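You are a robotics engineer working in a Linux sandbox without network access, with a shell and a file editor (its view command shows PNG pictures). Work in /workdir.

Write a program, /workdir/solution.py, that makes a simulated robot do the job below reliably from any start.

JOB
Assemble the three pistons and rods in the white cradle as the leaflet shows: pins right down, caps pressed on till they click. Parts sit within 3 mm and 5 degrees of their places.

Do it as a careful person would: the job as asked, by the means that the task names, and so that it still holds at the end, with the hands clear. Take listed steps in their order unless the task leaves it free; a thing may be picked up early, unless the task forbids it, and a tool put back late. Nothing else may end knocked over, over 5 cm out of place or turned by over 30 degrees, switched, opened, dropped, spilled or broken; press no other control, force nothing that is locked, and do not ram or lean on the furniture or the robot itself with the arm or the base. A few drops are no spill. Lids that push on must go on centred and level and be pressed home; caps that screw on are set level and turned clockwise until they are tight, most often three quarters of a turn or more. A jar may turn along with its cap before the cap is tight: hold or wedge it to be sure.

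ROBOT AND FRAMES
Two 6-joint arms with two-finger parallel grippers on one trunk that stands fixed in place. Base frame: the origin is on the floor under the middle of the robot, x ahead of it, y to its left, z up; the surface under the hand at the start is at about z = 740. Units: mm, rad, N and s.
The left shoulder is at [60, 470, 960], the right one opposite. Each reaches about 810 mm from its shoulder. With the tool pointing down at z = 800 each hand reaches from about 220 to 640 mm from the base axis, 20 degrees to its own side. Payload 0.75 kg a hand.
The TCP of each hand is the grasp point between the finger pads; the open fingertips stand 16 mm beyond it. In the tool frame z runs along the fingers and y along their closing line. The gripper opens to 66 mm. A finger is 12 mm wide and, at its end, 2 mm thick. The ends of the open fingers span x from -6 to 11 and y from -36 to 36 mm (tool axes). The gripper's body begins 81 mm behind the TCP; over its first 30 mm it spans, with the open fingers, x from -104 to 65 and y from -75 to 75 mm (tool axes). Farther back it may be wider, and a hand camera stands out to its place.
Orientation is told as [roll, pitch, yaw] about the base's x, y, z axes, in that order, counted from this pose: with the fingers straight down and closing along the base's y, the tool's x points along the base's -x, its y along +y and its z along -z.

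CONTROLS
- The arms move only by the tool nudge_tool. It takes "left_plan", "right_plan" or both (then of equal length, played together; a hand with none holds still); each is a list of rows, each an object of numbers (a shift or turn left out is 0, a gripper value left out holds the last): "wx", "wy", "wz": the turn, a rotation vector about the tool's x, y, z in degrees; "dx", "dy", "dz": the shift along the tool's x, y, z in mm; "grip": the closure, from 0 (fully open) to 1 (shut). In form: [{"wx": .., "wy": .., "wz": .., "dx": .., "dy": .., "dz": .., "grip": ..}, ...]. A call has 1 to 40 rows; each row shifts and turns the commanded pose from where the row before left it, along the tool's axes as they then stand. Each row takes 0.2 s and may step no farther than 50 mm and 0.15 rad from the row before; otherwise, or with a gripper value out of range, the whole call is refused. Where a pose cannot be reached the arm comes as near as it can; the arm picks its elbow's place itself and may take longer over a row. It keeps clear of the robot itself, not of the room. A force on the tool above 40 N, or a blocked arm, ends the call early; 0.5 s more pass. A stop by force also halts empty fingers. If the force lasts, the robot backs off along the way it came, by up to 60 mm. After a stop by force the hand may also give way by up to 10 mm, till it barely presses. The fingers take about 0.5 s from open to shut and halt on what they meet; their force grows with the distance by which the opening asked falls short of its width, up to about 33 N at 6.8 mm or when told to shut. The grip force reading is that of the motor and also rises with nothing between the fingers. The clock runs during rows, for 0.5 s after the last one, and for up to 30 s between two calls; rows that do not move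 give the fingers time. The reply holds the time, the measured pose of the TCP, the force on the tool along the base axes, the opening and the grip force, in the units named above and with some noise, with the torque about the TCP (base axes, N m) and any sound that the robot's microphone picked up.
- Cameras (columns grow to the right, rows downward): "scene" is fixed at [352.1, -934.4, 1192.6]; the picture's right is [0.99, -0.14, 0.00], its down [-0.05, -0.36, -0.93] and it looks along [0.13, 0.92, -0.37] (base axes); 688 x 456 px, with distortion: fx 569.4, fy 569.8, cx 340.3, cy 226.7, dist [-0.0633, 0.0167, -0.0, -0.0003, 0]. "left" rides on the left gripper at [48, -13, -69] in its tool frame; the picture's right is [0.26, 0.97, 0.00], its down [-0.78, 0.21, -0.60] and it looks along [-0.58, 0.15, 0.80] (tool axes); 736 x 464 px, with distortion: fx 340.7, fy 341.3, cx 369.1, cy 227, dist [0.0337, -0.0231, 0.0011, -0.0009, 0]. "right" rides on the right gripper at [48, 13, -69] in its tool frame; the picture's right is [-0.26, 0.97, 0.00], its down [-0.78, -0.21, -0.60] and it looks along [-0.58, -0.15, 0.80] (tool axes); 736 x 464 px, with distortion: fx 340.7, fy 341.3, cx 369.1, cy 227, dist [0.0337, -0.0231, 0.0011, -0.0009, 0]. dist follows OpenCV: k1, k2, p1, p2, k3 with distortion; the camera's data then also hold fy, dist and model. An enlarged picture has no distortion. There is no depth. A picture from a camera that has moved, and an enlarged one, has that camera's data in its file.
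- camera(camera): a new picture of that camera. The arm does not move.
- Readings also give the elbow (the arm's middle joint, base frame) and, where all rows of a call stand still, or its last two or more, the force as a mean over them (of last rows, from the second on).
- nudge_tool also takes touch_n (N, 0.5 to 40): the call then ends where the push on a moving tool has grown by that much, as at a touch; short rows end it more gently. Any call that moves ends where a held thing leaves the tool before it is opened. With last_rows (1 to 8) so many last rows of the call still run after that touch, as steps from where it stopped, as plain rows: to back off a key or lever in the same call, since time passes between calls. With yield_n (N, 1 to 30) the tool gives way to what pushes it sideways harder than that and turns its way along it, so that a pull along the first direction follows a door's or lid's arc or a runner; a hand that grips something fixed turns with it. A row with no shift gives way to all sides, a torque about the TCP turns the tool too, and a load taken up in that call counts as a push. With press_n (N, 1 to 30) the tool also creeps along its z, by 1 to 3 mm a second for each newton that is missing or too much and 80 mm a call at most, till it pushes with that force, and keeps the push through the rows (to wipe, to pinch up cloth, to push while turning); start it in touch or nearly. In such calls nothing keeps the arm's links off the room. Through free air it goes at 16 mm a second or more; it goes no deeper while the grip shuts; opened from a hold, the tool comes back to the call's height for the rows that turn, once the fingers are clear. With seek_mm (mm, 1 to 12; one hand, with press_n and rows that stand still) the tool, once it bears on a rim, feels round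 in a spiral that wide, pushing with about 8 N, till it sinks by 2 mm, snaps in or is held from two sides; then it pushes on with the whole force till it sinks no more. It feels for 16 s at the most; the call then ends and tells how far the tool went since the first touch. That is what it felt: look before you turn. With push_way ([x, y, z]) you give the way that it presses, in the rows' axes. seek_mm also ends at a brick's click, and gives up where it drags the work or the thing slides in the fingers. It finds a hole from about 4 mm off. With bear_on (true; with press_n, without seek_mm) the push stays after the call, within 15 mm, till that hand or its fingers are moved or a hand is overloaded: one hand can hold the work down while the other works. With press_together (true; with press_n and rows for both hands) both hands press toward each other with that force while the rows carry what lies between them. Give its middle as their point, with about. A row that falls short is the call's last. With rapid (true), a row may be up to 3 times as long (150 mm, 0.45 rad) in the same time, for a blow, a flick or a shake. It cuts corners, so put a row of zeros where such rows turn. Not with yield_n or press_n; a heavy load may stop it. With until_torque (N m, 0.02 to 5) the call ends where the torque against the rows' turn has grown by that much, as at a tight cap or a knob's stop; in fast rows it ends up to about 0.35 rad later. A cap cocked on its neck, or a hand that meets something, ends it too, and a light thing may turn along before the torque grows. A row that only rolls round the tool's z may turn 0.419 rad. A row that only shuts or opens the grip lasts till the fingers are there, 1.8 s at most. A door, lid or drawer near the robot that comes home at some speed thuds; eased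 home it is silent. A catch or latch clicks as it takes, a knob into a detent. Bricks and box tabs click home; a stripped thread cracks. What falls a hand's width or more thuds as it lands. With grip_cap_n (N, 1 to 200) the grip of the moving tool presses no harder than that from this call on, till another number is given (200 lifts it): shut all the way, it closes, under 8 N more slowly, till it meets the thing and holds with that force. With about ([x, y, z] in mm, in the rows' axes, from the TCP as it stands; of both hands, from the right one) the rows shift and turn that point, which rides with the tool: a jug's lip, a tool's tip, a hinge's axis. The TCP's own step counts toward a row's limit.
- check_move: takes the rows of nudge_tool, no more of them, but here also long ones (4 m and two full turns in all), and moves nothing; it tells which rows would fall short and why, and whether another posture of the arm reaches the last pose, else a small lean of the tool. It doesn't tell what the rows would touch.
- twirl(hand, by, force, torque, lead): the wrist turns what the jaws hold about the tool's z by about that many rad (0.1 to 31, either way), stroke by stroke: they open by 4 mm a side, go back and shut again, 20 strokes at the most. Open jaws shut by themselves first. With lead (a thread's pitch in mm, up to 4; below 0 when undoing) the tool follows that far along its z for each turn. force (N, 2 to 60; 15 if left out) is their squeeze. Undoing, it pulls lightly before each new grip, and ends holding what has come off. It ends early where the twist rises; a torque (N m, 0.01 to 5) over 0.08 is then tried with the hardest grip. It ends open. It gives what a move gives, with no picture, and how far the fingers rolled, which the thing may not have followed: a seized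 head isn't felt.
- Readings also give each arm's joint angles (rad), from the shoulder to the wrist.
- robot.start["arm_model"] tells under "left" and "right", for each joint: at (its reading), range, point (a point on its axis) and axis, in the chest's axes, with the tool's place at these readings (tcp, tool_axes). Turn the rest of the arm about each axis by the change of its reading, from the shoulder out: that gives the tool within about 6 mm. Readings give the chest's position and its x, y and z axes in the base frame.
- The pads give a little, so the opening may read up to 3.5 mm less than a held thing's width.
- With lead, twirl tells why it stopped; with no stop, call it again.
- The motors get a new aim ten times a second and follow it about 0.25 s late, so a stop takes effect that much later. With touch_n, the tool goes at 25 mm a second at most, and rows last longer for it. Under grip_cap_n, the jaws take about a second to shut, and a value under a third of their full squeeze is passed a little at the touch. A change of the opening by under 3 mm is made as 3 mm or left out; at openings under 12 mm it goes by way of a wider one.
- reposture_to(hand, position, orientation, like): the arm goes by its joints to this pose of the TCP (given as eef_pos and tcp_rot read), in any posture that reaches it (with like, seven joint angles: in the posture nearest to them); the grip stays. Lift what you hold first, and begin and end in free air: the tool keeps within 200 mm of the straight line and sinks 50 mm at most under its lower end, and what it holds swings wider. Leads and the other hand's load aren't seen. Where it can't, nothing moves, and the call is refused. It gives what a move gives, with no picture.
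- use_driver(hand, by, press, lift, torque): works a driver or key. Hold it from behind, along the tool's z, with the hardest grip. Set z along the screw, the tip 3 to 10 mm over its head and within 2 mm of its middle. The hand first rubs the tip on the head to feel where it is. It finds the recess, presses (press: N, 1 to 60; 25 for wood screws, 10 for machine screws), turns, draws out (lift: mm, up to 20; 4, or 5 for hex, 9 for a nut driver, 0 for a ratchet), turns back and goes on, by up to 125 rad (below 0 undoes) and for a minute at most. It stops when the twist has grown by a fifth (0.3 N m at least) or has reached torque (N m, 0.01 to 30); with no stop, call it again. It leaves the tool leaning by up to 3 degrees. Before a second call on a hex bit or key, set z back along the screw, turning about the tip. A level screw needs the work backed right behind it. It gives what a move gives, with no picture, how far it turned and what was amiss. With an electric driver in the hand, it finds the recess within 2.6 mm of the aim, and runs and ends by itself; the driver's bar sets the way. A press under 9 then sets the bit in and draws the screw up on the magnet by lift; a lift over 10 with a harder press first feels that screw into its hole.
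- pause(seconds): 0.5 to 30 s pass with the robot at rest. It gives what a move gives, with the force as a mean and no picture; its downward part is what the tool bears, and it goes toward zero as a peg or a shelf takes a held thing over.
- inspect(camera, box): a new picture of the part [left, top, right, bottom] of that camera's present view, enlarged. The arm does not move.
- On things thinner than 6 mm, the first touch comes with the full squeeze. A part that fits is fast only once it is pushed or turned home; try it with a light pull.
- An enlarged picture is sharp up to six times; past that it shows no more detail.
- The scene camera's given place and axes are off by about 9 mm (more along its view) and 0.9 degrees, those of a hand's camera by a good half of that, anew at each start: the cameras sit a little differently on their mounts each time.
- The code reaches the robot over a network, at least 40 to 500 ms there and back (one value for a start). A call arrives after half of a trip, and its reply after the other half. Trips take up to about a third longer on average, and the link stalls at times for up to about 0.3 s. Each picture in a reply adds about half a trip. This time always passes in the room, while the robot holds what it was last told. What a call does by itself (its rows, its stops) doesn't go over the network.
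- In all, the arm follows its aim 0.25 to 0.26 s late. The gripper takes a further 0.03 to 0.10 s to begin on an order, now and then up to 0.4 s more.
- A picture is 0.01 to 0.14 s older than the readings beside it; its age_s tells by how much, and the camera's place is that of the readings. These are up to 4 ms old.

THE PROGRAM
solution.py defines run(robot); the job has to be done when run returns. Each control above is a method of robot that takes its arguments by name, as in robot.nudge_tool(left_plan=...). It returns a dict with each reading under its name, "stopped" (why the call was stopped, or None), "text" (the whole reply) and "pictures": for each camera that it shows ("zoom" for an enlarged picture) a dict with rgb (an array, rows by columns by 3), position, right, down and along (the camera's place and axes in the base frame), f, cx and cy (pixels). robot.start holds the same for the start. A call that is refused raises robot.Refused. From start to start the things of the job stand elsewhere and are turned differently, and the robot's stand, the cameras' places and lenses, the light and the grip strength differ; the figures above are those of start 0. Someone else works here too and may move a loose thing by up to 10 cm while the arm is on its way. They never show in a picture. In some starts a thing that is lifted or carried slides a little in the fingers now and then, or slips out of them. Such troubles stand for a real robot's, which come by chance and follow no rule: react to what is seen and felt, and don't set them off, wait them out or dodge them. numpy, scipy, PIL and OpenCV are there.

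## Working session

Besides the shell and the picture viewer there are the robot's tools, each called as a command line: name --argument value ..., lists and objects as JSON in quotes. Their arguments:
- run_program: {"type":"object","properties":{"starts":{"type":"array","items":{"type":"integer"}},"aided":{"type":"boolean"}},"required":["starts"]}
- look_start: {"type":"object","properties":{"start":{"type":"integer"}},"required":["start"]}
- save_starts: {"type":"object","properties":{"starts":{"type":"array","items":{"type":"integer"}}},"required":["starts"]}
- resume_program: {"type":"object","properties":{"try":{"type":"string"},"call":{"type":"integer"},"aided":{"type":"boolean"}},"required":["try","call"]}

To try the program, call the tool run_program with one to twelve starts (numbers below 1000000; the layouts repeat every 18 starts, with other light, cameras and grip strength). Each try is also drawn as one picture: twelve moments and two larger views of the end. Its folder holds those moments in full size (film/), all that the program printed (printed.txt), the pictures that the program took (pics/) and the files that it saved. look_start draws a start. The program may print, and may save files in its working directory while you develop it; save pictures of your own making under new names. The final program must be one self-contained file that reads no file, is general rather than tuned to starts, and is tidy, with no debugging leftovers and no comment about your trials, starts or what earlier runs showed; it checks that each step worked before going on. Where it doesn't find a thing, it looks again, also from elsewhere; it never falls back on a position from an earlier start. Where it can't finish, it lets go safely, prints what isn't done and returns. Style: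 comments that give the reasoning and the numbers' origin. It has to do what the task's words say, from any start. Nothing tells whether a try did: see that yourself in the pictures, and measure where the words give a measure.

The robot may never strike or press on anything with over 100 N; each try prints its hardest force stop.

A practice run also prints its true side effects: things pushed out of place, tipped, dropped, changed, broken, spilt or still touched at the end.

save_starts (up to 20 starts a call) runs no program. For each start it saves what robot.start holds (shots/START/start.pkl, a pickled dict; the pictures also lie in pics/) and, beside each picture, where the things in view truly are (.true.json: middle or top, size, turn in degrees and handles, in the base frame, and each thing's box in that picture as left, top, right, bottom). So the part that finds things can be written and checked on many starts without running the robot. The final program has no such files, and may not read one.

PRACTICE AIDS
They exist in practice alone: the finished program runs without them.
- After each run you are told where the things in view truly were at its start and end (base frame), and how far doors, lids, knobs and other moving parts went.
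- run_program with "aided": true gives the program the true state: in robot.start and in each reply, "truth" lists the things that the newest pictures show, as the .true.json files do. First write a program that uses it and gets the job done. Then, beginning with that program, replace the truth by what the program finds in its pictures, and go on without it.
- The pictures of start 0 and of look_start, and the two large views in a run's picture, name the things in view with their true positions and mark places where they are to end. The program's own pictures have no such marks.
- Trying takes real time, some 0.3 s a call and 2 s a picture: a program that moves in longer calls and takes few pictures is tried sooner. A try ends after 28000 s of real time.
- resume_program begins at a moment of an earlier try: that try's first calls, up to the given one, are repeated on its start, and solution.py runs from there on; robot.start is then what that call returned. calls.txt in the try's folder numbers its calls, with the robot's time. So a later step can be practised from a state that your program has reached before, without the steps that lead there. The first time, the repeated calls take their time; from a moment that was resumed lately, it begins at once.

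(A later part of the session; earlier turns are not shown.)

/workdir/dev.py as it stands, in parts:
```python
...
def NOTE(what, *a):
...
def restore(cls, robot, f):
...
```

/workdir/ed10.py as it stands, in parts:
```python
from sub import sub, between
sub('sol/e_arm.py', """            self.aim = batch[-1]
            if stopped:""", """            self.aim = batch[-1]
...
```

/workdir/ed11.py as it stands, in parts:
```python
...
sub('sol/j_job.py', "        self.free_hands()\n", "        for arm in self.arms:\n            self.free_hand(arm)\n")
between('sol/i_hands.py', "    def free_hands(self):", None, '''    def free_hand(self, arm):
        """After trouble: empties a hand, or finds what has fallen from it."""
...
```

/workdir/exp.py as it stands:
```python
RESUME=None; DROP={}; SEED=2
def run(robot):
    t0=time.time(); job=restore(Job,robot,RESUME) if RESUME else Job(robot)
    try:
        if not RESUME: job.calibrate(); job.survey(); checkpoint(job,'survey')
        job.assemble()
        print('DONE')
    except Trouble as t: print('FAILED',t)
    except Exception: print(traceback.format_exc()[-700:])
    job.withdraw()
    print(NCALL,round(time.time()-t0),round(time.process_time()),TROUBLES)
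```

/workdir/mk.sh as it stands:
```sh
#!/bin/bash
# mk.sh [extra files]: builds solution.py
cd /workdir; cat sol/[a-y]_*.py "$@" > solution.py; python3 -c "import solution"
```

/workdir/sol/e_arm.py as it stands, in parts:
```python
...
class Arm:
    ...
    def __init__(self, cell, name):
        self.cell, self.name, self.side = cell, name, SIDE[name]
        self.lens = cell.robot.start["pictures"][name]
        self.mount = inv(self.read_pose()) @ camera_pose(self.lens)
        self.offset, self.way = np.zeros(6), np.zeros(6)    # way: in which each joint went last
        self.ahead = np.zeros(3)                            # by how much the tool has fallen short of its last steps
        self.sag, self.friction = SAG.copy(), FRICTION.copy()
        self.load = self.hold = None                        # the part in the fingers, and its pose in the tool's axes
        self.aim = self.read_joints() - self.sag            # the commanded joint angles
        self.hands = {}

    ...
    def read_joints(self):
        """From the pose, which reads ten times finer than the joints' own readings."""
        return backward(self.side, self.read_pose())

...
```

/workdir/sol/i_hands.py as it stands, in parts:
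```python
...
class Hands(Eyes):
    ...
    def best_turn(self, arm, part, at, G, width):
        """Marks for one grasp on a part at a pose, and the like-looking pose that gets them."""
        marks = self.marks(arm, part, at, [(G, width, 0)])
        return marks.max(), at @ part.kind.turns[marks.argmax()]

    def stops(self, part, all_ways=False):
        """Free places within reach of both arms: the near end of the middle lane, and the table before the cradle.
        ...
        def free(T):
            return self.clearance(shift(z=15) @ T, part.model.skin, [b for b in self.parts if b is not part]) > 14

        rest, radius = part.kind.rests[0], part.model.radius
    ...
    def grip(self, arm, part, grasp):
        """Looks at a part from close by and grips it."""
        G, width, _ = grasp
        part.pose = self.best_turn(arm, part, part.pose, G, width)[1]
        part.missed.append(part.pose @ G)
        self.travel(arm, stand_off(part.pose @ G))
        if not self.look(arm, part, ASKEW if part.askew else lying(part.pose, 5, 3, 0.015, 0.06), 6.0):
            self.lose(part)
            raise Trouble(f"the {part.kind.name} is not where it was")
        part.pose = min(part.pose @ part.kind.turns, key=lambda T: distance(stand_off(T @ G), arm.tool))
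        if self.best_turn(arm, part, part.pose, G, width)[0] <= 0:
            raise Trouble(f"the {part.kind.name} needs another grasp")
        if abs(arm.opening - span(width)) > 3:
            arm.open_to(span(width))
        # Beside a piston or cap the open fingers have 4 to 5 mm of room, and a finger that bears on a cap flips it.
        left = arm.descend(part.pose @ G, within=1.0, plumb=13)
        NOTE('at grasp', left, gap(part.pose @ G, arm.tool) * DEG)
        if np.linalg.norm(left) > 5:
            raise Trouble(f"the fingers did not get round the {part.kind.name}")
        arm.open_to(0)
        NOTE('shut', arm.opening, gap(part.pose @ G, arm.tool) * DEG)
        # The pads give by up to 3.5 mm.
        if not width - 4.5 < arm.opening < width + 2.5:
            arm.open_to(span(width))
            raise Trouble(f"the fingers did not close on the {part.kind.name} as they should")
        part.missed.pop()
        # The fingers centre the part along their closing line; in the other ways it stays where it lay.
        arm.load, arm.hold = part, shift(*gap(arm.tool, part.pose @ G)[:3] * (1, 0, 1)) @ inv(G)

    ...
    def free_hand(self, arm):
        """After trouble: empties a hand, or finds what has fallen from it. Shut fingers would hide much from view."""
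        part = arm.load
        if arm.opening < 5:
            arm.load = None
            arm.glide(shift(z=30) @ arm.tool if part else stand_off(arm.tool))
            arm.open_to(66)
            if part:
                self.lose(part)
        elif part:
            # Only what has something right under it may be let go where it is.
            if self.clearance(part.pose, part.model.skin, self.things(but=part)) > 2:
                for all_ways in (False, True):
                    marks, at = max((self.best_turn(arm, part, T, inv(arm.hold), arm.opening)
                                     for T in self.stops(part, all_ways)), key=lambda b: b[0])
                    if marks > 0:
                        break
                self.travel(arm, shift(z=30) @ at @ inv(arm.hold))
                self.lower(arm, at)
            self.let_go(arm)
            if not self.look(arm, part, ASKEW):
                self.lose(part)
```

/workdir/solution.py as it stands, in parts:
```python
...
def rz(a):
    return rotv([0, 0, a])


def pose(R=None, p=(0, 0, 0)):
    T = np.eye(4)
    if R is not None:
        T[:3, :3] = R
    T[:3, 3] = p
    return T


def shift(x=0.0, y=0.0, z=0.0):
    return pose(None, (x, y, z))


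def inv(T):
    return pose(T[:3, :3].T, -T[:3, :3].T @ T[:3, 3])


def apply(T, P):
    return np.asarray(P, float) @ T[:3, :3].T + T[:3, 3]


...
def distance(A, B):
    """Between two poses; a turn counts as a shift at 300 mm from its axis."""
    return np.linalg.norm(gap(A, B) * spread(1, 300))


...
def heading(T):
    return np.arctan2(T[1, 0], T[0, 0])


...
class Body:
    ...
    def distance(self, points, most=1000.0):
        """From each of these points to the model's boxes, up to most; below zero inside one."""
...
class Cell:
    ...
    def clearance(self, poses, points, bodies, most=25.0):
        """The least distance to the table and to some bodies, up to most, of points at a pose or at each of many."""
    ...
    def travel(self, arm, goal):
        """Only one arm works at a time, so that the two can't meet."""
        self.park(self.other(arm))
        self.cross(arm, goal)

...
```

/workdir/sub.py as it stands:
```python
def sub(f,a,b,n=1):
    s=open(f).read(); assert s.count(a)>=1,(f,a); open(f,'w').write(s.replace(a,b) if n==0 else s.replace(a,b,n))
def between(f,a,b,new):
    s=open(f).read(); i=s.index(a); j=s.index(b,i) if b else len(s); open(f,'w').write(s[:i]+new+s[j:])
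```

```bash
cd /workdir; cat > t51.py <<'E'
import solution as S, glob, numpy as np
class R: start={}
job=S.restore(S.Job,R,glob.glob('runs/055_start158/ck_*piston0.pkl')[0])
p=[p for p in job.parts if p.kind is S.PISTONS and p.lane is None][0]
T=job.cradle.pose
for dz in (3,0,-2,-4):
    job.cradle.pose=S.pose(S.rz(S.heading(T)),(*T[:2,3],740+dz)); print(dz,len(job.stops(p)),len(job.stops(p,True)),end=' | ')
print()
E
./mk.sh dev.py exp.py; python3 t51.py; python3 - <<'E'
from sub import *
I='sol/i_hands.py'
sub(I,'''            return self.clearance(shift(z=15) @ T, part.model.skin, [b for b in self.parts if b is not part]) > 14
''','''            skin = apply(shift(z=15) @ T, part.model.skin)
            return all(b.distance(skin, 25).min() > 14 for b in self.parts if b is not part)
''')
between(I,'''                for all_ways in (False, True):''','''                self.travel(arm, shift(z=30)''','''                at = arm.source @ arm.hold       # if the hand has no better place, back where it came from
                for places in (self.stops(part), self.stops(part, True)):
                    ways = [self.best_turn(arm, part, T, inv(arm.hold), arm.opening) for T in places]
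                    if any(marks > 0 for marks, _ in ways):
                        at = max(ways, key=lambda way: way[0])[1]
                        break
''')
sub(I,'''        part.missed.pop()
''','''        part.missed.pop()
        arm.source = arm.tool
''')
sub('sol/e_arm.py','''        self.aim = self.read_joints() - self.sag            # the commanded joint angles
''','''        self.source = None                                  # the tool's pose when it gripped that part
        self.aim = self.read_joints() - self.sag            # the commanded joint angles
''')
E
./mk.sh dev.py exp.py; python3 t51.py; sed -n '/def stops/,/rest, radius/p;/def free_hand/,$p' sol/i_hands.py
```

```text
3 2 64 | 0 2 64 | -2 1 0 | -4 1 0 | 
3 2 64 | 0 2 64 | -2 2 64 | -4 2 64 | 
    def stops(self, part, all_ways=False):
        """Free places within reach of both arms: the near end of the middle lane, and the table before the cradle.

        To turn a part over, it may be set down in all ways, in the middle of the table or nearer to where it is.
        """
        def free(T):
            skin = apply(shift(z=15) @ T, part.model.skin)
            return all(b.distance(skin, 25).min() > 14 for b in self.parts if b is not part)

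        rest, radius = part.kind.rests[0], part.model.radius
    def free_hand(self, arm):
        """After trouble: empties a hand, or finds what has fallen from it. Shut fingers would hide much from view."""
        part = arm.load
        if arm.opening < 5:
            arm.load = None
            arm.glide(shift(z=30) @ arm.tool if part else stand_off(arm.tool))
            arm.open_to(66)
            if part:
                self.lose(part)
        elif part:
            # Only what has something right under it may be let go where it is.
            if self.clearance(part.pose, part.model.skin, self.things(but=part)) > 2:
                at = arm.source @ arm.hold       # if the hand has no better place, back where it came from
                for places in (self.stops(part), self.stops(part, True)):
                    ways = [self.best_turn(arm, part, T, inv(arm.hold), arm.opening) for T in places]
                    if any(marks > 0 for marks, _ in ways):
                        at = max(ways, key=lambda way: way[0])[1]
                        break
                self.travel(arm, shift(z=30) @ at @ inv(arm.hold))
                self.lower(arm, at)
            self.let_go(arm)
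            if not self.look(arm, part, ASKEW):
                self.lose(part)
```

```bash
cd /workdir && ls sol && wc -l sol/*.py && cat final.py && cat mk.sh && cat exp.py | head -30
```

```text
a_geometry.py
b_shapes.py
c_models.py
d_vision.py
e_arm.py
f_cell.py
g_kinds.py
h_eyes.py
i_hands.py
j_job.py
z_run.py
   162 sol/a_geometry.py
   128 sol/b_shapes.py
    99 sol/c_models.py
   249 sol/d_vision.py
   273 sol/e_arm.py
   234 sol/f_cell.py
   109 sol/g_kinds.py
   276 sol/h_eyes.py
   183 sol/i_hands.py
   415 sol/j_job.py
    14 sol/z_run.py
  2142 total
"""Builds the final solution.py: sources without development hooks."""
import glob,re
s=''.join(open(f).read() for f in sorted(glob.glob('sol/[a-z]_*.py')))
s=''.join(l for l in s.splitlines(True) if not re.match(r'\s*(NOTE|checkpoint)\(',l) and not l.rstrip().endswith('# dev'))
open('solution.py','w').write(s)
for i,l in enumerate(s.split('\n')):
    if len(l)>120: print(i+1,len(l),l.strip()[:150])
#!/bin/bash
# mk.sh [extra files]: builds solution.py
cd /workdir; cat sol/[a-y]_*.py "$@" > solution.py; python3 -c "import solution"
RESUME=None; DROP={}; SEED=2
def run(robot):
    t0=time.time(); job=restore(Job,robot,RESUME) if RESUME else Job(robot)
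    try:
        if not RESUME: job.calibrate(); job.survey(); checkpoint(job,'survey')
        job.assemble()
        print('DONE')
    except Trouble as t: print('FAILED',t)
    except Exception: print(traceback.format_exc()[-700:])
    job.withdraw()
    print(NCALL,round(time.time()-t0),round(time.process_time()),TROUBLES)
```

```bash
cd /workdir && ./mk.sh dev.py exp.py && echo ok && cat sol/i_hands.py sol/j_job.py sol/z_run.py
```

```text
ok
# ---------------------------------------------------------------------------------------------- taking and putting down

def span(width):
    """The opening with which the fingers come and go."""
    return min(66.0, width + 20)


def stand_off(T):
    """Back from a grasp to where the part shows clear of the fingers, and these pass over it."""
    return shift(z=max(0, 38 + 60 * T[2, 2])) @ T @ shift(z=-60)


class Hands(Eyes):
    """Chooses grasps and moves parts about. A part often needs both arms, as neither reaches the whole table."""

    def lane(self, lane):
        return self.cradle.pose @ shift(y=lane * PITCH)

    def marks(self, arm, part, at, grasps):
        """From 0 to 1, for each like-looking turn of a part at a pose and for each grasp.

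        They are 0 below 0.2 rad to spare at the joints, there or on the way in and out, and nearly full from 0.45 rad
        and with 4 mm of room round the hand. A pose in which the hand has missed the part counts for less, so that
        the next attempt has another view and grip.
        """
        holds, widths, _ = (np.array(column) for column in zip(*grasps))
        tools = (at @ part.kind.turns[:, None] @ holds).reshape(-1, 4, 4)
        passing = np.minimum(arm.ease(shift(z=35) @ tools), arm.ease(tools @ shift(z=-60)))
        ease = np.minimum(arm.ease(tools), passing + 0.05) * (tools[:, 2, 2] < -0.2)
        marks = (ease > 0.2) * (0.92 * np.minimum(ease / 0.45, 1) + 0.1 * np.minimum(ease, 0.8))
        for T in part.missed:
            marks *= 1 - 0.3 * (np.linalg.norm((tools - T)[:, :3] * (100, 100, 100, 0.5), axis=(1, 2)) < 40)
        # Where a part seems to lie below the table, the arm's reckoning is off by that much, and so is the table.
        tools = shift(z=max(0, TABLE - apply(at, part.model.skin)[:, 2].min())) @ tools
        for width in set(widths):
            skin, those = arm.hand(span(width))[1].skin, (marks > 0) & (np.resize(widths, len(marks)) == width)
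            if those.any():
                room = np.minimum(self.clearance(tools[those], skin, self.things(but=part), 4),
                                  self.clearance(tools[those], skin[skin[:, 2] < -110] - (0, 0, 60), [TRUNK], 4))
                marks[those] *= np.maximum(room, 0) / 4
        return marks.reshape(-1, len(grasps))

    def best_turn(self, arm, part, at, G, width):
        """Marks for one grasp on a part at a pose, and the like-looking pose that gets them."""
        marks = self.marks(arm, part, at, [(G, width, 0)])
        return marks.max(), at @ part.kind.turns[marks.argmax()]

    def stops(self, part, all_ways=False):
        """Free places within reach of both arms: the near end of the middle lane, and the table before the cradle.

        To turn a part over, it may be set down in all ways, in the middle of the table or nearer to where it is.
        """
        def free(T):
            skin = apply(shift(z=15) @ T, part.model.skin)
            return all(b.distance(skin, 25).min() > 14 for b in self.parts if b is not part)

        rest, radius = part.kind.rests[0], part.model.radius
        lane = self.cradle.pose @ shift(-158 + part.model.middle[0] - part.model.skin[:, 0].min(), 0, LANE)
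        sites = [self.cradle.pose @ shift(x - radius, y) for x in (-190, -250) for y in (0, 70, -70, 200, -200)]
        sites = [T for T in sites if free(T @ rest)]
        if not all_ways:
            return [T @ rest for T in [lane] * int(free(lane @ rest)) + sites][:2]
        sites = sites[:1] + sorted(sites[1:], key=lambda T: abs(T[1, 3] - 250 * np.sign(part.middle[1])))[:1]
        return [T @ pose(rz(a)) @ rest for T in sites for rest in part.kind.rests for a in np.arange(8) * np.pi / 4]

    def plan(self, part, goals, stops):
        """The first leg of the best way to one of some goals (pose, cost), as (worth, arm, grasp, pose to bring it to).

        A way's worth is the product of its grasps' marks at both their ends; each stop on it costs a third.
        """
        grasps = part.kind.grasps
        poses = [T for T, _ in goals] + [T for T in stops if distance(T, part.pose) > 15]
        marks = np.array([[self.marks(arm, part, T, grasps).max(0) for arm in self.arms] for T in [part.pose, *poses]])
        here, there = marks[0], marks[1:]
        legs = there * [1 - cost for _, _, cost in grasps]
        worth = np.array([1.0 - cost for _, cost in goals] + [0] * (len(poses) - len(goals)))
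        for _ in range(4):
            holding = (legs * worth[:, None, None]).max(0)
            worth[len(goals):] = (there * holding).max((1, 2))[len(goals):] * 2 / 3
        ways = here * legs * worth[:, None, None]
        n, a, g = np.unravel_index(ways.argmax(), ways.shape)
        return ways.max(), self.arms[a], grasps[g], poses[n]

    def grip(self, arm, part, grasp):
        """Looks at a part from close by and grips it."""
        G, width, _ = grasp
        part.pose = self.best_turn(arm, part, part.pose, G, width)[1]
        part.missed.append(part.pose @ G)
        self.travel(arm, stand_off(part.pose @ G))
        if not self.look(arm, part, ASKEW if part.askew else lying(part.pose, 5, 3, 0.015, 0.06), 6.0):
            self.lose(part)
            raise Trouble(f"the {part.kind.name} is not where it was")
        part.pose = min(part.pose @ part.kind.turns, key=lambda T: distance(stand_off(T @ G), arm.tool))
        if self.best_turn(arm, part, part.pose, G, width)[0] <= 0:
            raise Trouble(f"the {part.kind.name} needs another grasp")
        if abs(arm.opening - span(width)) > 3:
            arm.open_to(span(width))
        # Beside a piston or cap the open fingers have 4 to 5 mm of room, and a finger that bears on a cap flips it.
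        left = arm.descend(part.pose @ G, within=1.0, plumb=13)
        NOTE('at grasp', left, gap(part.pose @ G, arm.tool) * DEG)
        if np.linalg.norm(left) > 5:
            raise Trouble(f"the fingers did not get round the {part.kind.name}")
        arm.open_to(0)
        NOTE('shut', arm.opening, gap(part.pose @ G, arm.tool) * DEG)
        # The pads give by up to 3.5 mm.
        if not width - 4.5 < arm.opening < width + 2.5:
            arm.open_to(span(width))
            raise Trouble(f"the fingers did not close on the {part.kind.name} as they should")
        part.missed.pop()
        arm.source = arm.tool
        # The fingers centre the part along their closing line; in the other ways it stays where it lay.
        arm.load, arm.hold = part, shift(*gap(arm.tool, part.pose @ G)[:3] * (1, 0, 1)) @ inv(G)

    def take(self, arm, part, grasp):
        """Grips a part, lifts it and sees how it sits in the fingers."""
        self.grip(arm, part, grasp)
        arm.glide(shift(z=35) @ arm.tool, 8)
        self.check_hold(arm, 3.0)

    def check_hold(self, arm, reach=2.0, beside=()):
        """Measures the part in the fingers, where it may have slid, along with the cradle and parts beside it."""
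        part = arm.load
        if not self.look(arm, part, spread(reach, 0.03 * reach), reach, beside):
            raise Trouble(f"the {part.kind.name} has slid in the fingers")
        NOTE('hold', pp(inv(arm.hold)))

    def bring(self, arm, site, above, beside=()):
        """Carries the load to a height above a site, and looks. A site is a function that gives a pose, as a look
        may mend what it rests on. Gives such a function again, for the like-looking pose that suits the hand."""
        marks, at = self.best_turn(arm, arm.load, site(), inv(arm.hold), arm.opening)
        if marks <= 0:
            raise Trouble(f"the {arm.load.kind.name} sits too badly in the fingers")
        turn = inv(site()) @ at
        self.travel(arm, shift(z=above) @ site() @ turn @ inv(arm.hold))
        self.check_hold(arm, beside=beside)
        return lambda: site() @ turn

    def lower(self, arm, at, sink=0.7, plumb=0):
        """Lowers the load on to what will bear it."""
        arm.descend(shift(z=-sink) @ at @ inv(arm.hold), apply(arm.hold, arm.load.kind.centre), 1.0, 5.0, plumb)
        NOTE('lowered', gap(at, arm.load.pose) * DEG)

    def let_go(self, arm):
        """Opens the fingers without a push on them, and backs off."""
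        arm.relax()
        arm.load.askew, arm.load = False, None
        arm.open_to(span(arm.opening))
        arm.glide(stand_off(arm.tool), 15)

    def set_down(self, arm, at):
        """Leaves the load at a pose, and sees how it has come to lie."""
        part = arm.load
        at = self.bring(arm, lambda: at, 25)()
        self.lower(arm, at)
        self.let_go(arm)
        part.pose = at
        if not self.look(arm, part, lying(at, 3, 1, 0.03, 0.05)):
            self.lose(part)

    def free_hand(self, arm):
        """After trouble: empties a hand, or finds what has fallen from it. Shut fingers would hide much from view."""
        part = arm.load
        if arm.opening < 5:
            arm.load = None
            arm.glide(shift(z=30) @ arm.tool if part else stand_off(arm.tool))
            arm.open_to(66)
            if part:
                self.lose(part)
        elif part:
            # Only what has something right under it may be let go where it is.
            if self.clearance(part.pose, part.model.skin, self.things(but=part)) > 2:
                at = arm.source @ arm.hold       # if the hand has no better place, back where it came from
                for places in (self.stops(part), self.stops(part, True)):
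                    ways = [self.best_turn(arm, part, T, inv(arm.hold), arm.opening) for T in places]
                    if any(marks > 0 for marks, _ in ways):
                        at = max(ways, key=lambda way: way[0])[1]
                        break
                self.travel(arm, shift(z=30) @ at @ inv(arm.hold))
                self.lower(arm, at)
            self.let_go(arm)
            if not self.look(arm, part, ASKEW):
                self.lose(part)

# -------------------------------------------------------------------------------------------------------------- the job

EYE = np.array([SPAN, 0, 0])     # in a rod's axes


class Job(Hands):
    """The four ways of joining, the checks on them, and their order. The lanes are 1, 0 and -1 from left to right."""

    def member(self, kind, lane):
        return next(p for p in self.parts if p.kind is kind and p.lane == lane)

    def home(self, kind, lane):
        """Where a part is to end. Each goes by the one before it, since these have some play in the cradle."""
        T = self.lane(lane) @ kind.home
        if kind is CAPS:
            rod = inv(T) @ self.member(RODS, lane).pose
            return T @ pose(rz(heading(rod)), (*rod[:2, 3], 0))
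        if kind is not PISTONS:
            bore = apply(inv(T) @ self.member(PISTONS, lane).pose, (BORE, 0, 0))
            T = T @ shift(*(bore - EYE * (kind is RODS))[:2])
        return T

    def error(self, part, lane):
        """The twist from a part's home to where it is; for a rod, that of its eye."""
        point = shift(*EYE * (part.kind is RODS))
        home = self.home(part.kind, lane) @ point
        errors = [gap(home, part.pose @ turn @ point) for turn in part.kind.turns]
        return min(errors, key=lambda x: np.linalg.norm(x[3:]))

    def aside(self, part, lane):
        """How far from a lane's middle a part is; a rod or cap, at its split face."""
        return abs((inv(self.lane(lane)) @ part.pose)[1, 3])

    def sits(self, part, lane):
        """Well within the job's 3 mm and 5 degrees; a rod's eye also within what the pin's chamfer takes up."""
        x = self.error(part, lane) * spread(1, (1, 1, part.kind is not PINS))
        if part.kind is RODS:       # the crown stops its eye 1 mm past its place, so a little more is the look's error
            x[0] -= np.clip(x[0] - 1, 0, 1)
        if self.aside(part, lane) > 2.8:
            return False
        NOTE('sits', part.kind.name, lane, x * DEG)
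        return (np.linalg.norm(x[:2]) < (1.9 if part.kind is RODS else 2.5) and abs(x[2]) < 2
                and np.linalg.norm(x[3:]) < 0.06 and not part.unsure and (part.clicked or part.kind is not CAPS))

    def engaged(self, part, lane):
        """Whether a part is so far in the one before it that it can't be lifted off, or has no need to be."""
        x = self.error(part, lane)
        lo, hi = {PISTONS: ((-30, -6, 1), (6, 6, 16)), RODS: ((-45, -14, -5), (15, 14, 8)),
                  PINS: ((-4, -4, -5), (4, 4, 34)), CAPS: ((-19, -12, -5), (5, 12, 14))}[part.kind]
        return part.clicked or ((x[:3] > lo) & (x[:3] < hi)).all() and np.linalg.norm(x[3:] * (1, 0.6, 0.8)) < 0.25

    # ---------------------------------------------------------------------------------------------------------- pistons

    def seat_piston(self, arm, lane):
        """The piston has 1.5 mm of room between the lane's end and the stop, so it goes down along the stop."""
        piston = arm.load
        at = shift(z=-12) @ self.bring(arm, lambda: shift(z=12) @ self.home(PISTONS, lane), 22)()
        against, centre = at @ shift(0.4), apply(arm.hold, PISTONS.centre)
        # 12.5 mm over the seat the skirt is still above the lane, and the crown is already before the stop.
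        arm.descend(shift(z=12.5) @ against @ inv(arm.hold), centre)
        NOTE('over', gap(at, piston.pose) * DEG)
        # At the middle seat the shoulder may come to its limit; the piston then slides down the rest by itself.
        height = next((z for z in range(-1, 12) if arm.ease(shift(z=z) @ against @ inv(arm.hold)) > 0.2), 12)
        arm.creep(shift(z=height) @ against @ inv(arm.hold), centre, 1.2, 8.0)
        NOTE('down', height, gap(at, piston.pose) * DEG)
        self.let_go(arm)
        self.look_piston(arm, piston, lane)

    def push_piston(self, piston, lane):
        """Seats a piston whose skirt has stayed on the lane, or in the air.

        The crown drops off the trough 2 mm before the skirt leaves the lane, and a level push would then tip the
        piston on to its crown. So the shut fingers push with their slanting ends on the pocket's lower edge, which
        also holds it down, and they keep to its height till it is in, lest they slide off.
        """
        def edge():
            return apply(inv(self.lane(lane)) @ piston.pose, (0, 0, -POCKET))

        def tool(place):
            return pose(R, apply(self.lane(lane), place) - R @ TIP)

        arm, R = self.pointer(piston, *apply(self.lane(lane), [edge(), (3, 0, LANE + 6)]))
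        self.travel(arm, stand_off(tool(edge())))
        if not self.look(arm, piston, spread(2, 0.04), 3.0, guesses=[self.home(PISTONS, lane)]):
            return self.lose(piston)
        if self.sits(piston, lane):
            return
        arm.open_to(0)
        with contextlib.suppress(Trouble):      # where the robot ends the push by itself, the piston may still be in
            arm.descend(tool(edge() + (0.7, 0, 0.7)), within=1.2, give=5.0)
            arm.creep(tool((3, 0, LANE + FLAT - POCKET)), within=1.2, give=(10, 12, 5))
< truncated lines 276-337 >
...ton = arm.load, self.member(PISTONS, lane)
        if self.error(rod, lane)[0] < -14:
            self.slide(arm, self.home(RODS, lane) @ shift(-11), EYE, 1.5)
        self.check_hold(arm, beside=[piston])
        NOTE('rod0', self.error(rod, lane) * DEG)
        # The pocket now sets the eye's height; bearing down would only make the big end bind on the lane.
        self.slide(arm, self.home(RODS, lane) @ shift(0.1), EYE, bear=0.5)
        NOTE('rod', self.error(rod, lane) * DEG)
        self.let_go(arm)
        self.look_flat(arm, rod, piston)

    def lay_cap(self, arm, lane):
        """Slides the cap most of the way on the studs, which it meets 22 mm from its place."""
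        cap, rod = arm.load, self.member(RODS, lane)
        self.lay(arm, lane, 40)
        self.slide(arm, self.home(CAPS, lane) @ shift(-31), within=1.5)
        self.check_hold(arm, beside=[rod])
        self.heard = ""
        self.slide(arm, self.home(CAPS, lane) @ shift(-6), within=1.2)
        NOTE('cap', self.error(cap, lane) * DEG)
        self.let_go(arm)
        self.look_flat(arm, cap, rod)

    def press_cap(self, cap, lane):
        """Pushes on the cap's round back with the fingers' ends, 20 mm apart so that they can't slip off sideways.

        The push goes through rod, pin and piston into the cradle's stop. That is 12 mm lower, so from 20 N on a level
        push would lift the rod over the lips; it slopes down by enough to outweigh this and the joints' friction.
        The arm whose shoulder is nearer to the lane's line has the shorter lever for it.
        """
        def clicked():
            cap.clicked |= "snap" in self.heard or "click" in self.heard
            return cap.clicked

        def behind(x):
            home = self.home(CAPS, lane)
            R = lean(heading(home), 0.8)
            return pose(R, apply(home, (x - 21.2, 0, 1.5)) - R @ CORNER)

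        rod = self.member(RODS, lane)
        arm = min(self.arms, key=lambda a: abs(apply(inv(self.lane(lane)), shoulder(a.side))[1]))
        self.travel(arm, stand_off(behind(-10)))
        if not self.look(arm, cap, ASKEW if cap.askew else lying(cap.pose, 1.5, 0.25, 0.01, 0.02), 3.0, [rod]):
            return self.lose(cap)
        arm.open_to(20)
        with contextlib.suppress(Trouble):      # where the robot ends the push by itself, the cap may still be home
            arm.descend(behind(self.error(cap, lane)[0] - 5), CORNER, 1.5)
            arm.creep(behind(-1), CORNER, 1.5, (6, 6, 3), 0.015)        # it slides freely but for the last millimetre
            arm.press(unit(self.home(CAPS, lane)[:3, 0] - (0, 0, 0.32)), CORNER, 44, clicked)
        arm.glide(stand_off(shift(-5) @ arm.tool), 15)
        arm.open_to(66)
        if clicked():
            cap.pose = self.home(CAPS, lane)
        self.look_flat(arm, cap, rod)

    def swing_back(self, cap, lane):
        """Tells whether a push has swung rod and cap about the pin and on to a lip, and if so leads them back."""
        if self.aside(cap, lane) <= 2.8 or self.aside(cap, lane) > 35 or not -19 < self.error(cap, lane)[0] < 8:
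            return False
        rod, piston, home = self.member(RODS, lane), self.member(PISTONS, lane), self.home(RODS, lane)
        swung = home @ pose(rz(-(inv(home) @ cap.pose)[1, 3] / SPAN), EYE) @ shift(*-EYE)
        self.face(self.nearer(rod.middle), rod.middle, 0, 0.2, 190)
        self.look(self.nearer(rod.middle), rod, lying(rod.pose, 2, 1, 0.03, 0.03), 3.0, [piston], [swung])
        if self.aside(rod, lane) < 2:
            return False
        _, arm, grasp, _ = self.plan(rod, self.goals(RODS, lane), [])
        self.grip(arm, rod, grasp)
        riding = inv(rod.pose) @ cap.pose
        arm.glide(self.skimming(arm, self.home(RODS, lane)), 5)
        self.slide(arm, self.home(RODS, lane))
        self.let_go(arm)
        cap.pose = rod.pose @ riding
        self.look_flat(arm, cap, rod)
        return True

    # ------------------------------------------------------------------------------------------------------------- pins

    def insert_pin(self, arm, lane):
        """The fingers lead the pin through the piston's wall and into the rod's eye; it slides down the rest."""
        pin, piston = arm.load, self.member(PISTONS, lane)
        site = self.bring(arm, lambda: shift(z=18) @ self.home(PINS, lane), 40, [piston])
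        foot = np.array([0, 0, -19 * np.sign(site()[2, 2])])

        def left(depth=0):
            return apply(piston.pose, (BORE, 0, FLAT - depth)) - apply(arm.tool @ arm.hold, foot)

        for _ in range(4):
            arm.descend(shift(*arm.axes @ (-4.5, 0, 25)) @ site() @ inv(arm.hold), apply(arm.hold, foot), 1.5)
            self.check_hold(arm, beside=[piston])
            NOTE('pin', left() @ arm.axes, pp(pin.pose))
            arm.creep(shift(*left() + arm.axes @ (-3, 0, 1.5)) @ arm.tool, apply(arm.hold, foot), 1.0)
            if self.feel_in(arm, left):
                arm.creep(shift(*left(21)) @ arm.tool, apply(arm.hold, foot), 1.5, 9.0)
                NOTE('pin', left() @ arm.axes, pp(pin.pose))
                if left()[2] > 5:
                    self.let_go(arm)
                    return self.look_pin(arm, pin, lane)
            arm.glide(shift(z=20) @ arm.tool)
            self.check_hold(arm, 3.0, [piston])
        raise Trouble("the pin did not go into its hole")

    def feel_in(self, arm, left):
        """Sets the pin's foot down short of the hole and slides it outward, bearing lightly, till it sinks.

        Its chamfer takes up 1.5 mm, which is no more than the arm strays in two steps; sliding, it can't pass the hole.
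        """
        free = arm.ahead[2]
        for _ in range(12):
            out, side, up = left() @ arm.axes
            if up > 3 or out < -2.5:
                break
            bearing = arm.ahead[2] < free - 4
            step = np.array([0.8 * (out > 0.5 or bearing), 0.7 * side * (abs(side) > 1.1), -2.0 * (not bearing)])
            arm.step(step)
            NOTE('  feel', step, left() @ arm.axes, arm.ahead, (arm.aim - arm.read_joints()) * 1000)
        return left()[2] > 3

    def look_pin(self, arm, pin, lane):
        """Sees how far a pin stands out, by where on the hole's axis its black bore shows: from 35 degrees aside or
        more, that is a disc at least e times darker than the rim, and nothing else there comes near a fifth of that."""
        piston = self.member(PISTONS, lane)
        for turn in (None, 0, 0.5):
            pin.pose = shift(z=27) @ self.home(PINS, lane)      # the hand keeps clear of the most that it may stand out
            if turn is not None:
                self.face(arm, apply(piston.pose, (BORE, 0, FLAT)), turn, 0.6, 180)
            pin.pose = self.home(PINS, lane)
            if arm.slant(pin.pose @ shift(z=19)) > 0.7 and self.look(arm, piston, lying(piston.pose, *SEATED), 2.5):
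                top = self.home(PINS, lane) @ shift(z=19)
                shot = arm.shoot((apply(top, (0, 0, 12)), 80))
                places = [top @ shift(*play, z) for z in np.arange(-3, 32, 0.5) for play in [(0, 0), *arc(0.5, n=6)]]
                contrasts = [np.percentile((shot.tone(T, 5) - shot.tone(T, 3)).mean(1), 20) for T in places]
                NOTE('bore', max(contrasts), gap(top, places[np.argmax(contrasts)])[:3])
                if max(contrasts) > 0.45:
                    pin.pose, pin.askew = places[np.argmax(contrasts)] @ shift(z=-19), False
                    return
        self.lose(pin)

    def press_pin(self, pin, lane):
        """Pushes a pin that has stuck down with a corner of the shut fingers. If it then still stands on the rod's
        eye, 27 mm out, the rod is shifted under it."""
        top, corner = pin.middle + (0, 0, 19), np.array([7.5, 0, 15.6])
        depth = top[2] - self.home(PINS, lane)[2, 3] - 19
        pin.presses += 1
        if depth > 20 and pin.presses % 2 == 0:
            self.advance(self.member(RODS, lane), lane)
            return self.look_pin(self.nearer(top), pin, lane)
        ways = [(arm, pose(R, top - R @ corner)) for arm in self.arms
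                for R in (lean(arm.bearing(top), tilt) for tilt in np.arange(0.3, 1.1, 0.05))]
        arm, goal = max(ways, key=lambda w: min(w[0].ease(shift(z=-depth) @ w[1]), 0.35) - 0.1 * w[1][2, 2])
        self.travel(arm, shift(z=30) @ goal)
        arm.open_to(0)
        arm.descend(shift(z=1) @ goal, corner, 1.5)
        arm.creep(shift(z=-depth) @ goal, corner, 1.5, 6.0)
        arm.press(np.array([0, 0, -1.0]), corner, 28, lambda: apply(arm.tool, corner)[2] < top[2] - depth + 0.5)
        arm.glide(stand_off(arm.tool))
        arm.open_to(50)
        self.look_pin(arm, pin, lane)

    # ----------------------------------------------------------------------------------------------------- all together

    def goals(self, kind, lane):
        """Poses in which the fingers may leave a part in its lane, and what speaks against each."""
        home = self.home(kind, lane)
        if kind is PISTONS:
            return ([(shift(z=drop) @ home, drop / 40) for drop in (0, 4, 8)]
                    + [(home @ shift(-short, 0, LANE + FLAT - AXIS), 0.1 + short / 150) for short in (12, 20, 28)])
        return [(shift(z=18 * (kind is PINS)) @ home, 0)]

    def advance(self, part, lane):
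        """One step that brings a part nearer to its place."""
        kind, goals, engaged = part.kind, self.goals(part.kind, lane), self.engaged(part, lane) and not part.unsure
        if engaged and kind is not RODS:
            return {PISTONS: self.push_piston, PINS: self.press_pin, CAPS: self.press_cap}[kind](part, lane)
        if part.unsure:     # to where one of its holes looks up
            goals = [(T @ pose(R), 0) for T in self.stops(part) for R in FLIP]
        worth, arm, grasp, goal = self.plan(part, goals, [] if engaged else self.stops(part))
        if worth < 0.06 and not engaged:
            worth, arm, grasp, goal = self.plan(part, goals, self.stops(part) + self.stops(part, True))
        if worth <= 0:
            self.lose(part)     # it may lie otherwise than it seemed to
            raise Trouble(f"no hand can take the {kind.name} where it lies")
        NOTE('plan', kind.name, lane, round(worth, 2), arm.name, desc(grasp[0]), pp(inv(self.cradle.pose) @ goal))
        if engaged:
            self.grip(arm, part, grasp)
            return self.slide_rod(arm, lane)
        self.take(arm, part, grasp)
        if any(goal is T for T, _ in goals) and np.linalg.norm((goal - self.home(kind, lane))[:2, 3]) < 8:
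            {PISTONS: self.seat_piston, RODS: self.lay_rod, PINS: self.insert_pin, CAPS: self.lay_cap}[kind](arm, lane)
        else:
            self.set_down(arm, goal)

    def check(self, part):
        """Looks again at a piston or rod that was seen to sit; if it no longer does, it counts as loose."""
        lane, arm = part.lane, self.nearer(part.middle)
        self.face(arm, part.middle, 0, 0.2, 190)
        if part.kind is RODS:
            self.look_flat(arm, part, self.member(PISTONS, lane))
        else:
            self.look_piston(arm, part, lane)
        if not self.sits(part, lane):
            part.lane = None

    def to_do(self):
        """In the leaflet's order. The middle piston goes first, as it needs most room for the hand; after that the
        middle lane comes last, as its near end is where parts change hands."""
        return [(kind, lane) for kind in KINDS for lane in ((0, 1, -1) if kind is PISTONS else (1, -1, 0))
                if not any(p.kind is kind and p.lane == lane for p in self.parts)]

    def recover(self):
        """After trouble: empties the hands, finds all parts, and checks those that a falling one may have hit."""
        for arm in self.arms:
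            self.free_hand(arm)
        if self.missing():
            self.comb(self.cradle.middle)
        if self.missing():
            raise Trouble(f"a {self.missing()[0].name} is not to be found")
        falls, self.falls = self.falls, []
        for lane in (-1, 0, 1):
            # Only the last part in a lane can be knocked out of its place, and a pin or a clicked cap not even then.
            last = max((p for p in self.parts if p.lane == lane), key=lambda p: KINDS.index(p.kind), default=None)
            if last and last.kind in (PISTONS, RODS):
                if any(last.distance((*place[:2], last.middle[2])) < 45 for place in falls):
                    self.check(last)

    def work(self):
        """One step of the job: either the next part is seen to sit, or it is brought nearer to its place."""
        kind, lane = self.to_do()[0]
        home = apply(self.home(kind, lane), kind.model.middle)
        # A part that has been brought to the lane or to the middle of the table comes before all that lie to the sides.
        part = min((p for p in self.parts if p.kind is kind and p.lane is None),
                   key=lambda p: min(np.linalg.norm((p.middle - (home[0], 0.4 * home[1], 0)) * (0.3, 1, 0)),
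                                     3 * np.linalg.norm(p.middle - home) - 100))
        if part.unsure and abs(part.pose[2, 2]) > 0.4:
            self.find_clip(part)
        if self.sits(part, lane):
            part.lane, part.place = lane, inv(self.cradle.pose) @ part.pose
            checkpoint(self, f'{kind.name}{lane}')
        elif part in self.parts and not (kind is CAPS and self.swing_back(part, lane)):
            self.advance(part, lane)

    def assemble(self):
        """Where all goes well, a part takes up to four steps and the job 20 minutes; a fallen piston may take eight
        steps more. It gives up at about five times the usual."""
        steps, last = collections.Counter(), "it does not come to sit"
        while self.to_do():
            steps[self.to_do()[0]] += 1
            if max(steps.values()) > 20 or self.reading["t"] > 90 * 60:
                raise Trouble(f"gave up on a {self.to_do()[0][0].name}: {last}")
            try:
                self.recover()
                self.work()
            except Trouble as trouble:
                last = trouble
                NOTE('TROUBLE', trouble)

    def withdraw(self):
        """Puts down whatever is still held, and takes both hands clear of the work."""
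        for arm in self.arms:
            with contextlib.suppress(Trouble):
                self.free_hand(arm)
        for arm in sorted(self.arms, key=lambda a: abs(a.tool[1, 3])):
            with contextlib.suppress(Trouble):
                self.park(arm)


def run(robot):
    job = Job(robot)
    try:
        job.calibrate()
        job.survey()
        job.assemble()
    except Trouble as trouble:
        print(f"Stopped: {trouble}.")
    finally:
        job.withdraw()
    undone = [f"{('right', 'middle', 'left')[lane + 1]} {kind.name}" for kind, lane in job.to_do()]
    print(f"Not done: {', '.join(undone)}." if undone else "All twelve parts were seen to sit, and each cap clicked.")
```

run_program --starts '[164]'

```text
start 164: the program ran to its end; ended at 1171 s after 943 calls; force stops 0; side effects: none; picture: runs/057_start164/film.png
truly, at the start (base frame, mm): piston middle [604.0, 352.0, 779.0], turned -88.0 degrees; connecting rod middle [605.0, -254.0, 748.0], turned -88.0 degrees; gudgeon pin middle [472.0, 286.0, 763.0], turned -88.0 degrees; piston middle [607.0, 262.0, 779.0], turned -88.0 degrees; connecting rod middle [659.0, -334.0, 748.0], turned -79.0 degrees; gudgeon pin middle [473.0, 238.0, 763.0], turned -88.0 degrees; piston middle [610.0, 172.0, 779.0], turned -88.0 degrees; connecting rod middle [696.0, -438.0, 748.0], turned -106.0 degrees; gudgeon pin middle [475.0, 190.0, 763.0], turned -88.0 degrees; big-end cap middle [430.0, -273.0, 748.0], turned -82.0 degrees; big-end cap middle [375.0, -311.0, 748.0], turned -72.0 degrees; big-end cap middle [546.0, -431.0, 748.0], turned -92.0 degrees
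truly, at the end (base frame, mm): piston middle [641.0, -126.0, 779.0], turned -88.0 degrees; connecting rod middle [574.0, 50.0, 778.0], turned -88.0 degrees; gudgeon pin middle [634.0, -36.0, 780.0], turned -143.0 degrees; piston middle [635.0, 53.0, 779.0], turned -88.0 degrees; connecting rod middle [580.0, -128.0, 778.0], turned -88.0 degrees; gudgeon pin middle [637.0, -126.0, 780.0], turned -37.0 degrees; piston middle [638.0, -36.0, 779.0], turned -88.0 degrees; connecting rod middle [577.0, -38.0, 778.0], turned -88.0 degrees; gudgeon pin middle [631.0, 53.0, 780.0], turned -144.0 degrees; big-end cap middle [515.0, 48.0, 779.0], turned -88.0 degrees; big-end cap middle [521.0, -130.0, 779.0], turned -88.0 degrees; big-end cap middle [518.0, -40.0, 779.0], turned -88.0 degrees
DONE
[943] 1622 65 ['175 the piston sits too badly in the fingers', '329 the rod is not where it was']
```

```bash
cd /workdir && python3 final.py && python3 -c "import solution" && grep -c "NOTE\|checkpoint\|pickle\|truth" solution.py; grep -n "open(\|import " solution.py | head -20; wc -l solution.py; cp solution.py final_v3.py; rm -rf sol_bak9; cp -r sol sol_bak9; md5sum solution.py; python3 -m pyflakes solution.py 2>&1 | head
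```

```text
0
10:import collections
11:import contextlib
12:import itertools
14:import cv2
15:import numpy as np
16:from scipy.linalg import block_diag
17:from scipy.spatial.transform import Rotation
2115 solution.py
7da616197291c42fc339854a72ce66ca  solution.py
python3.13: No module named pyflakes
```

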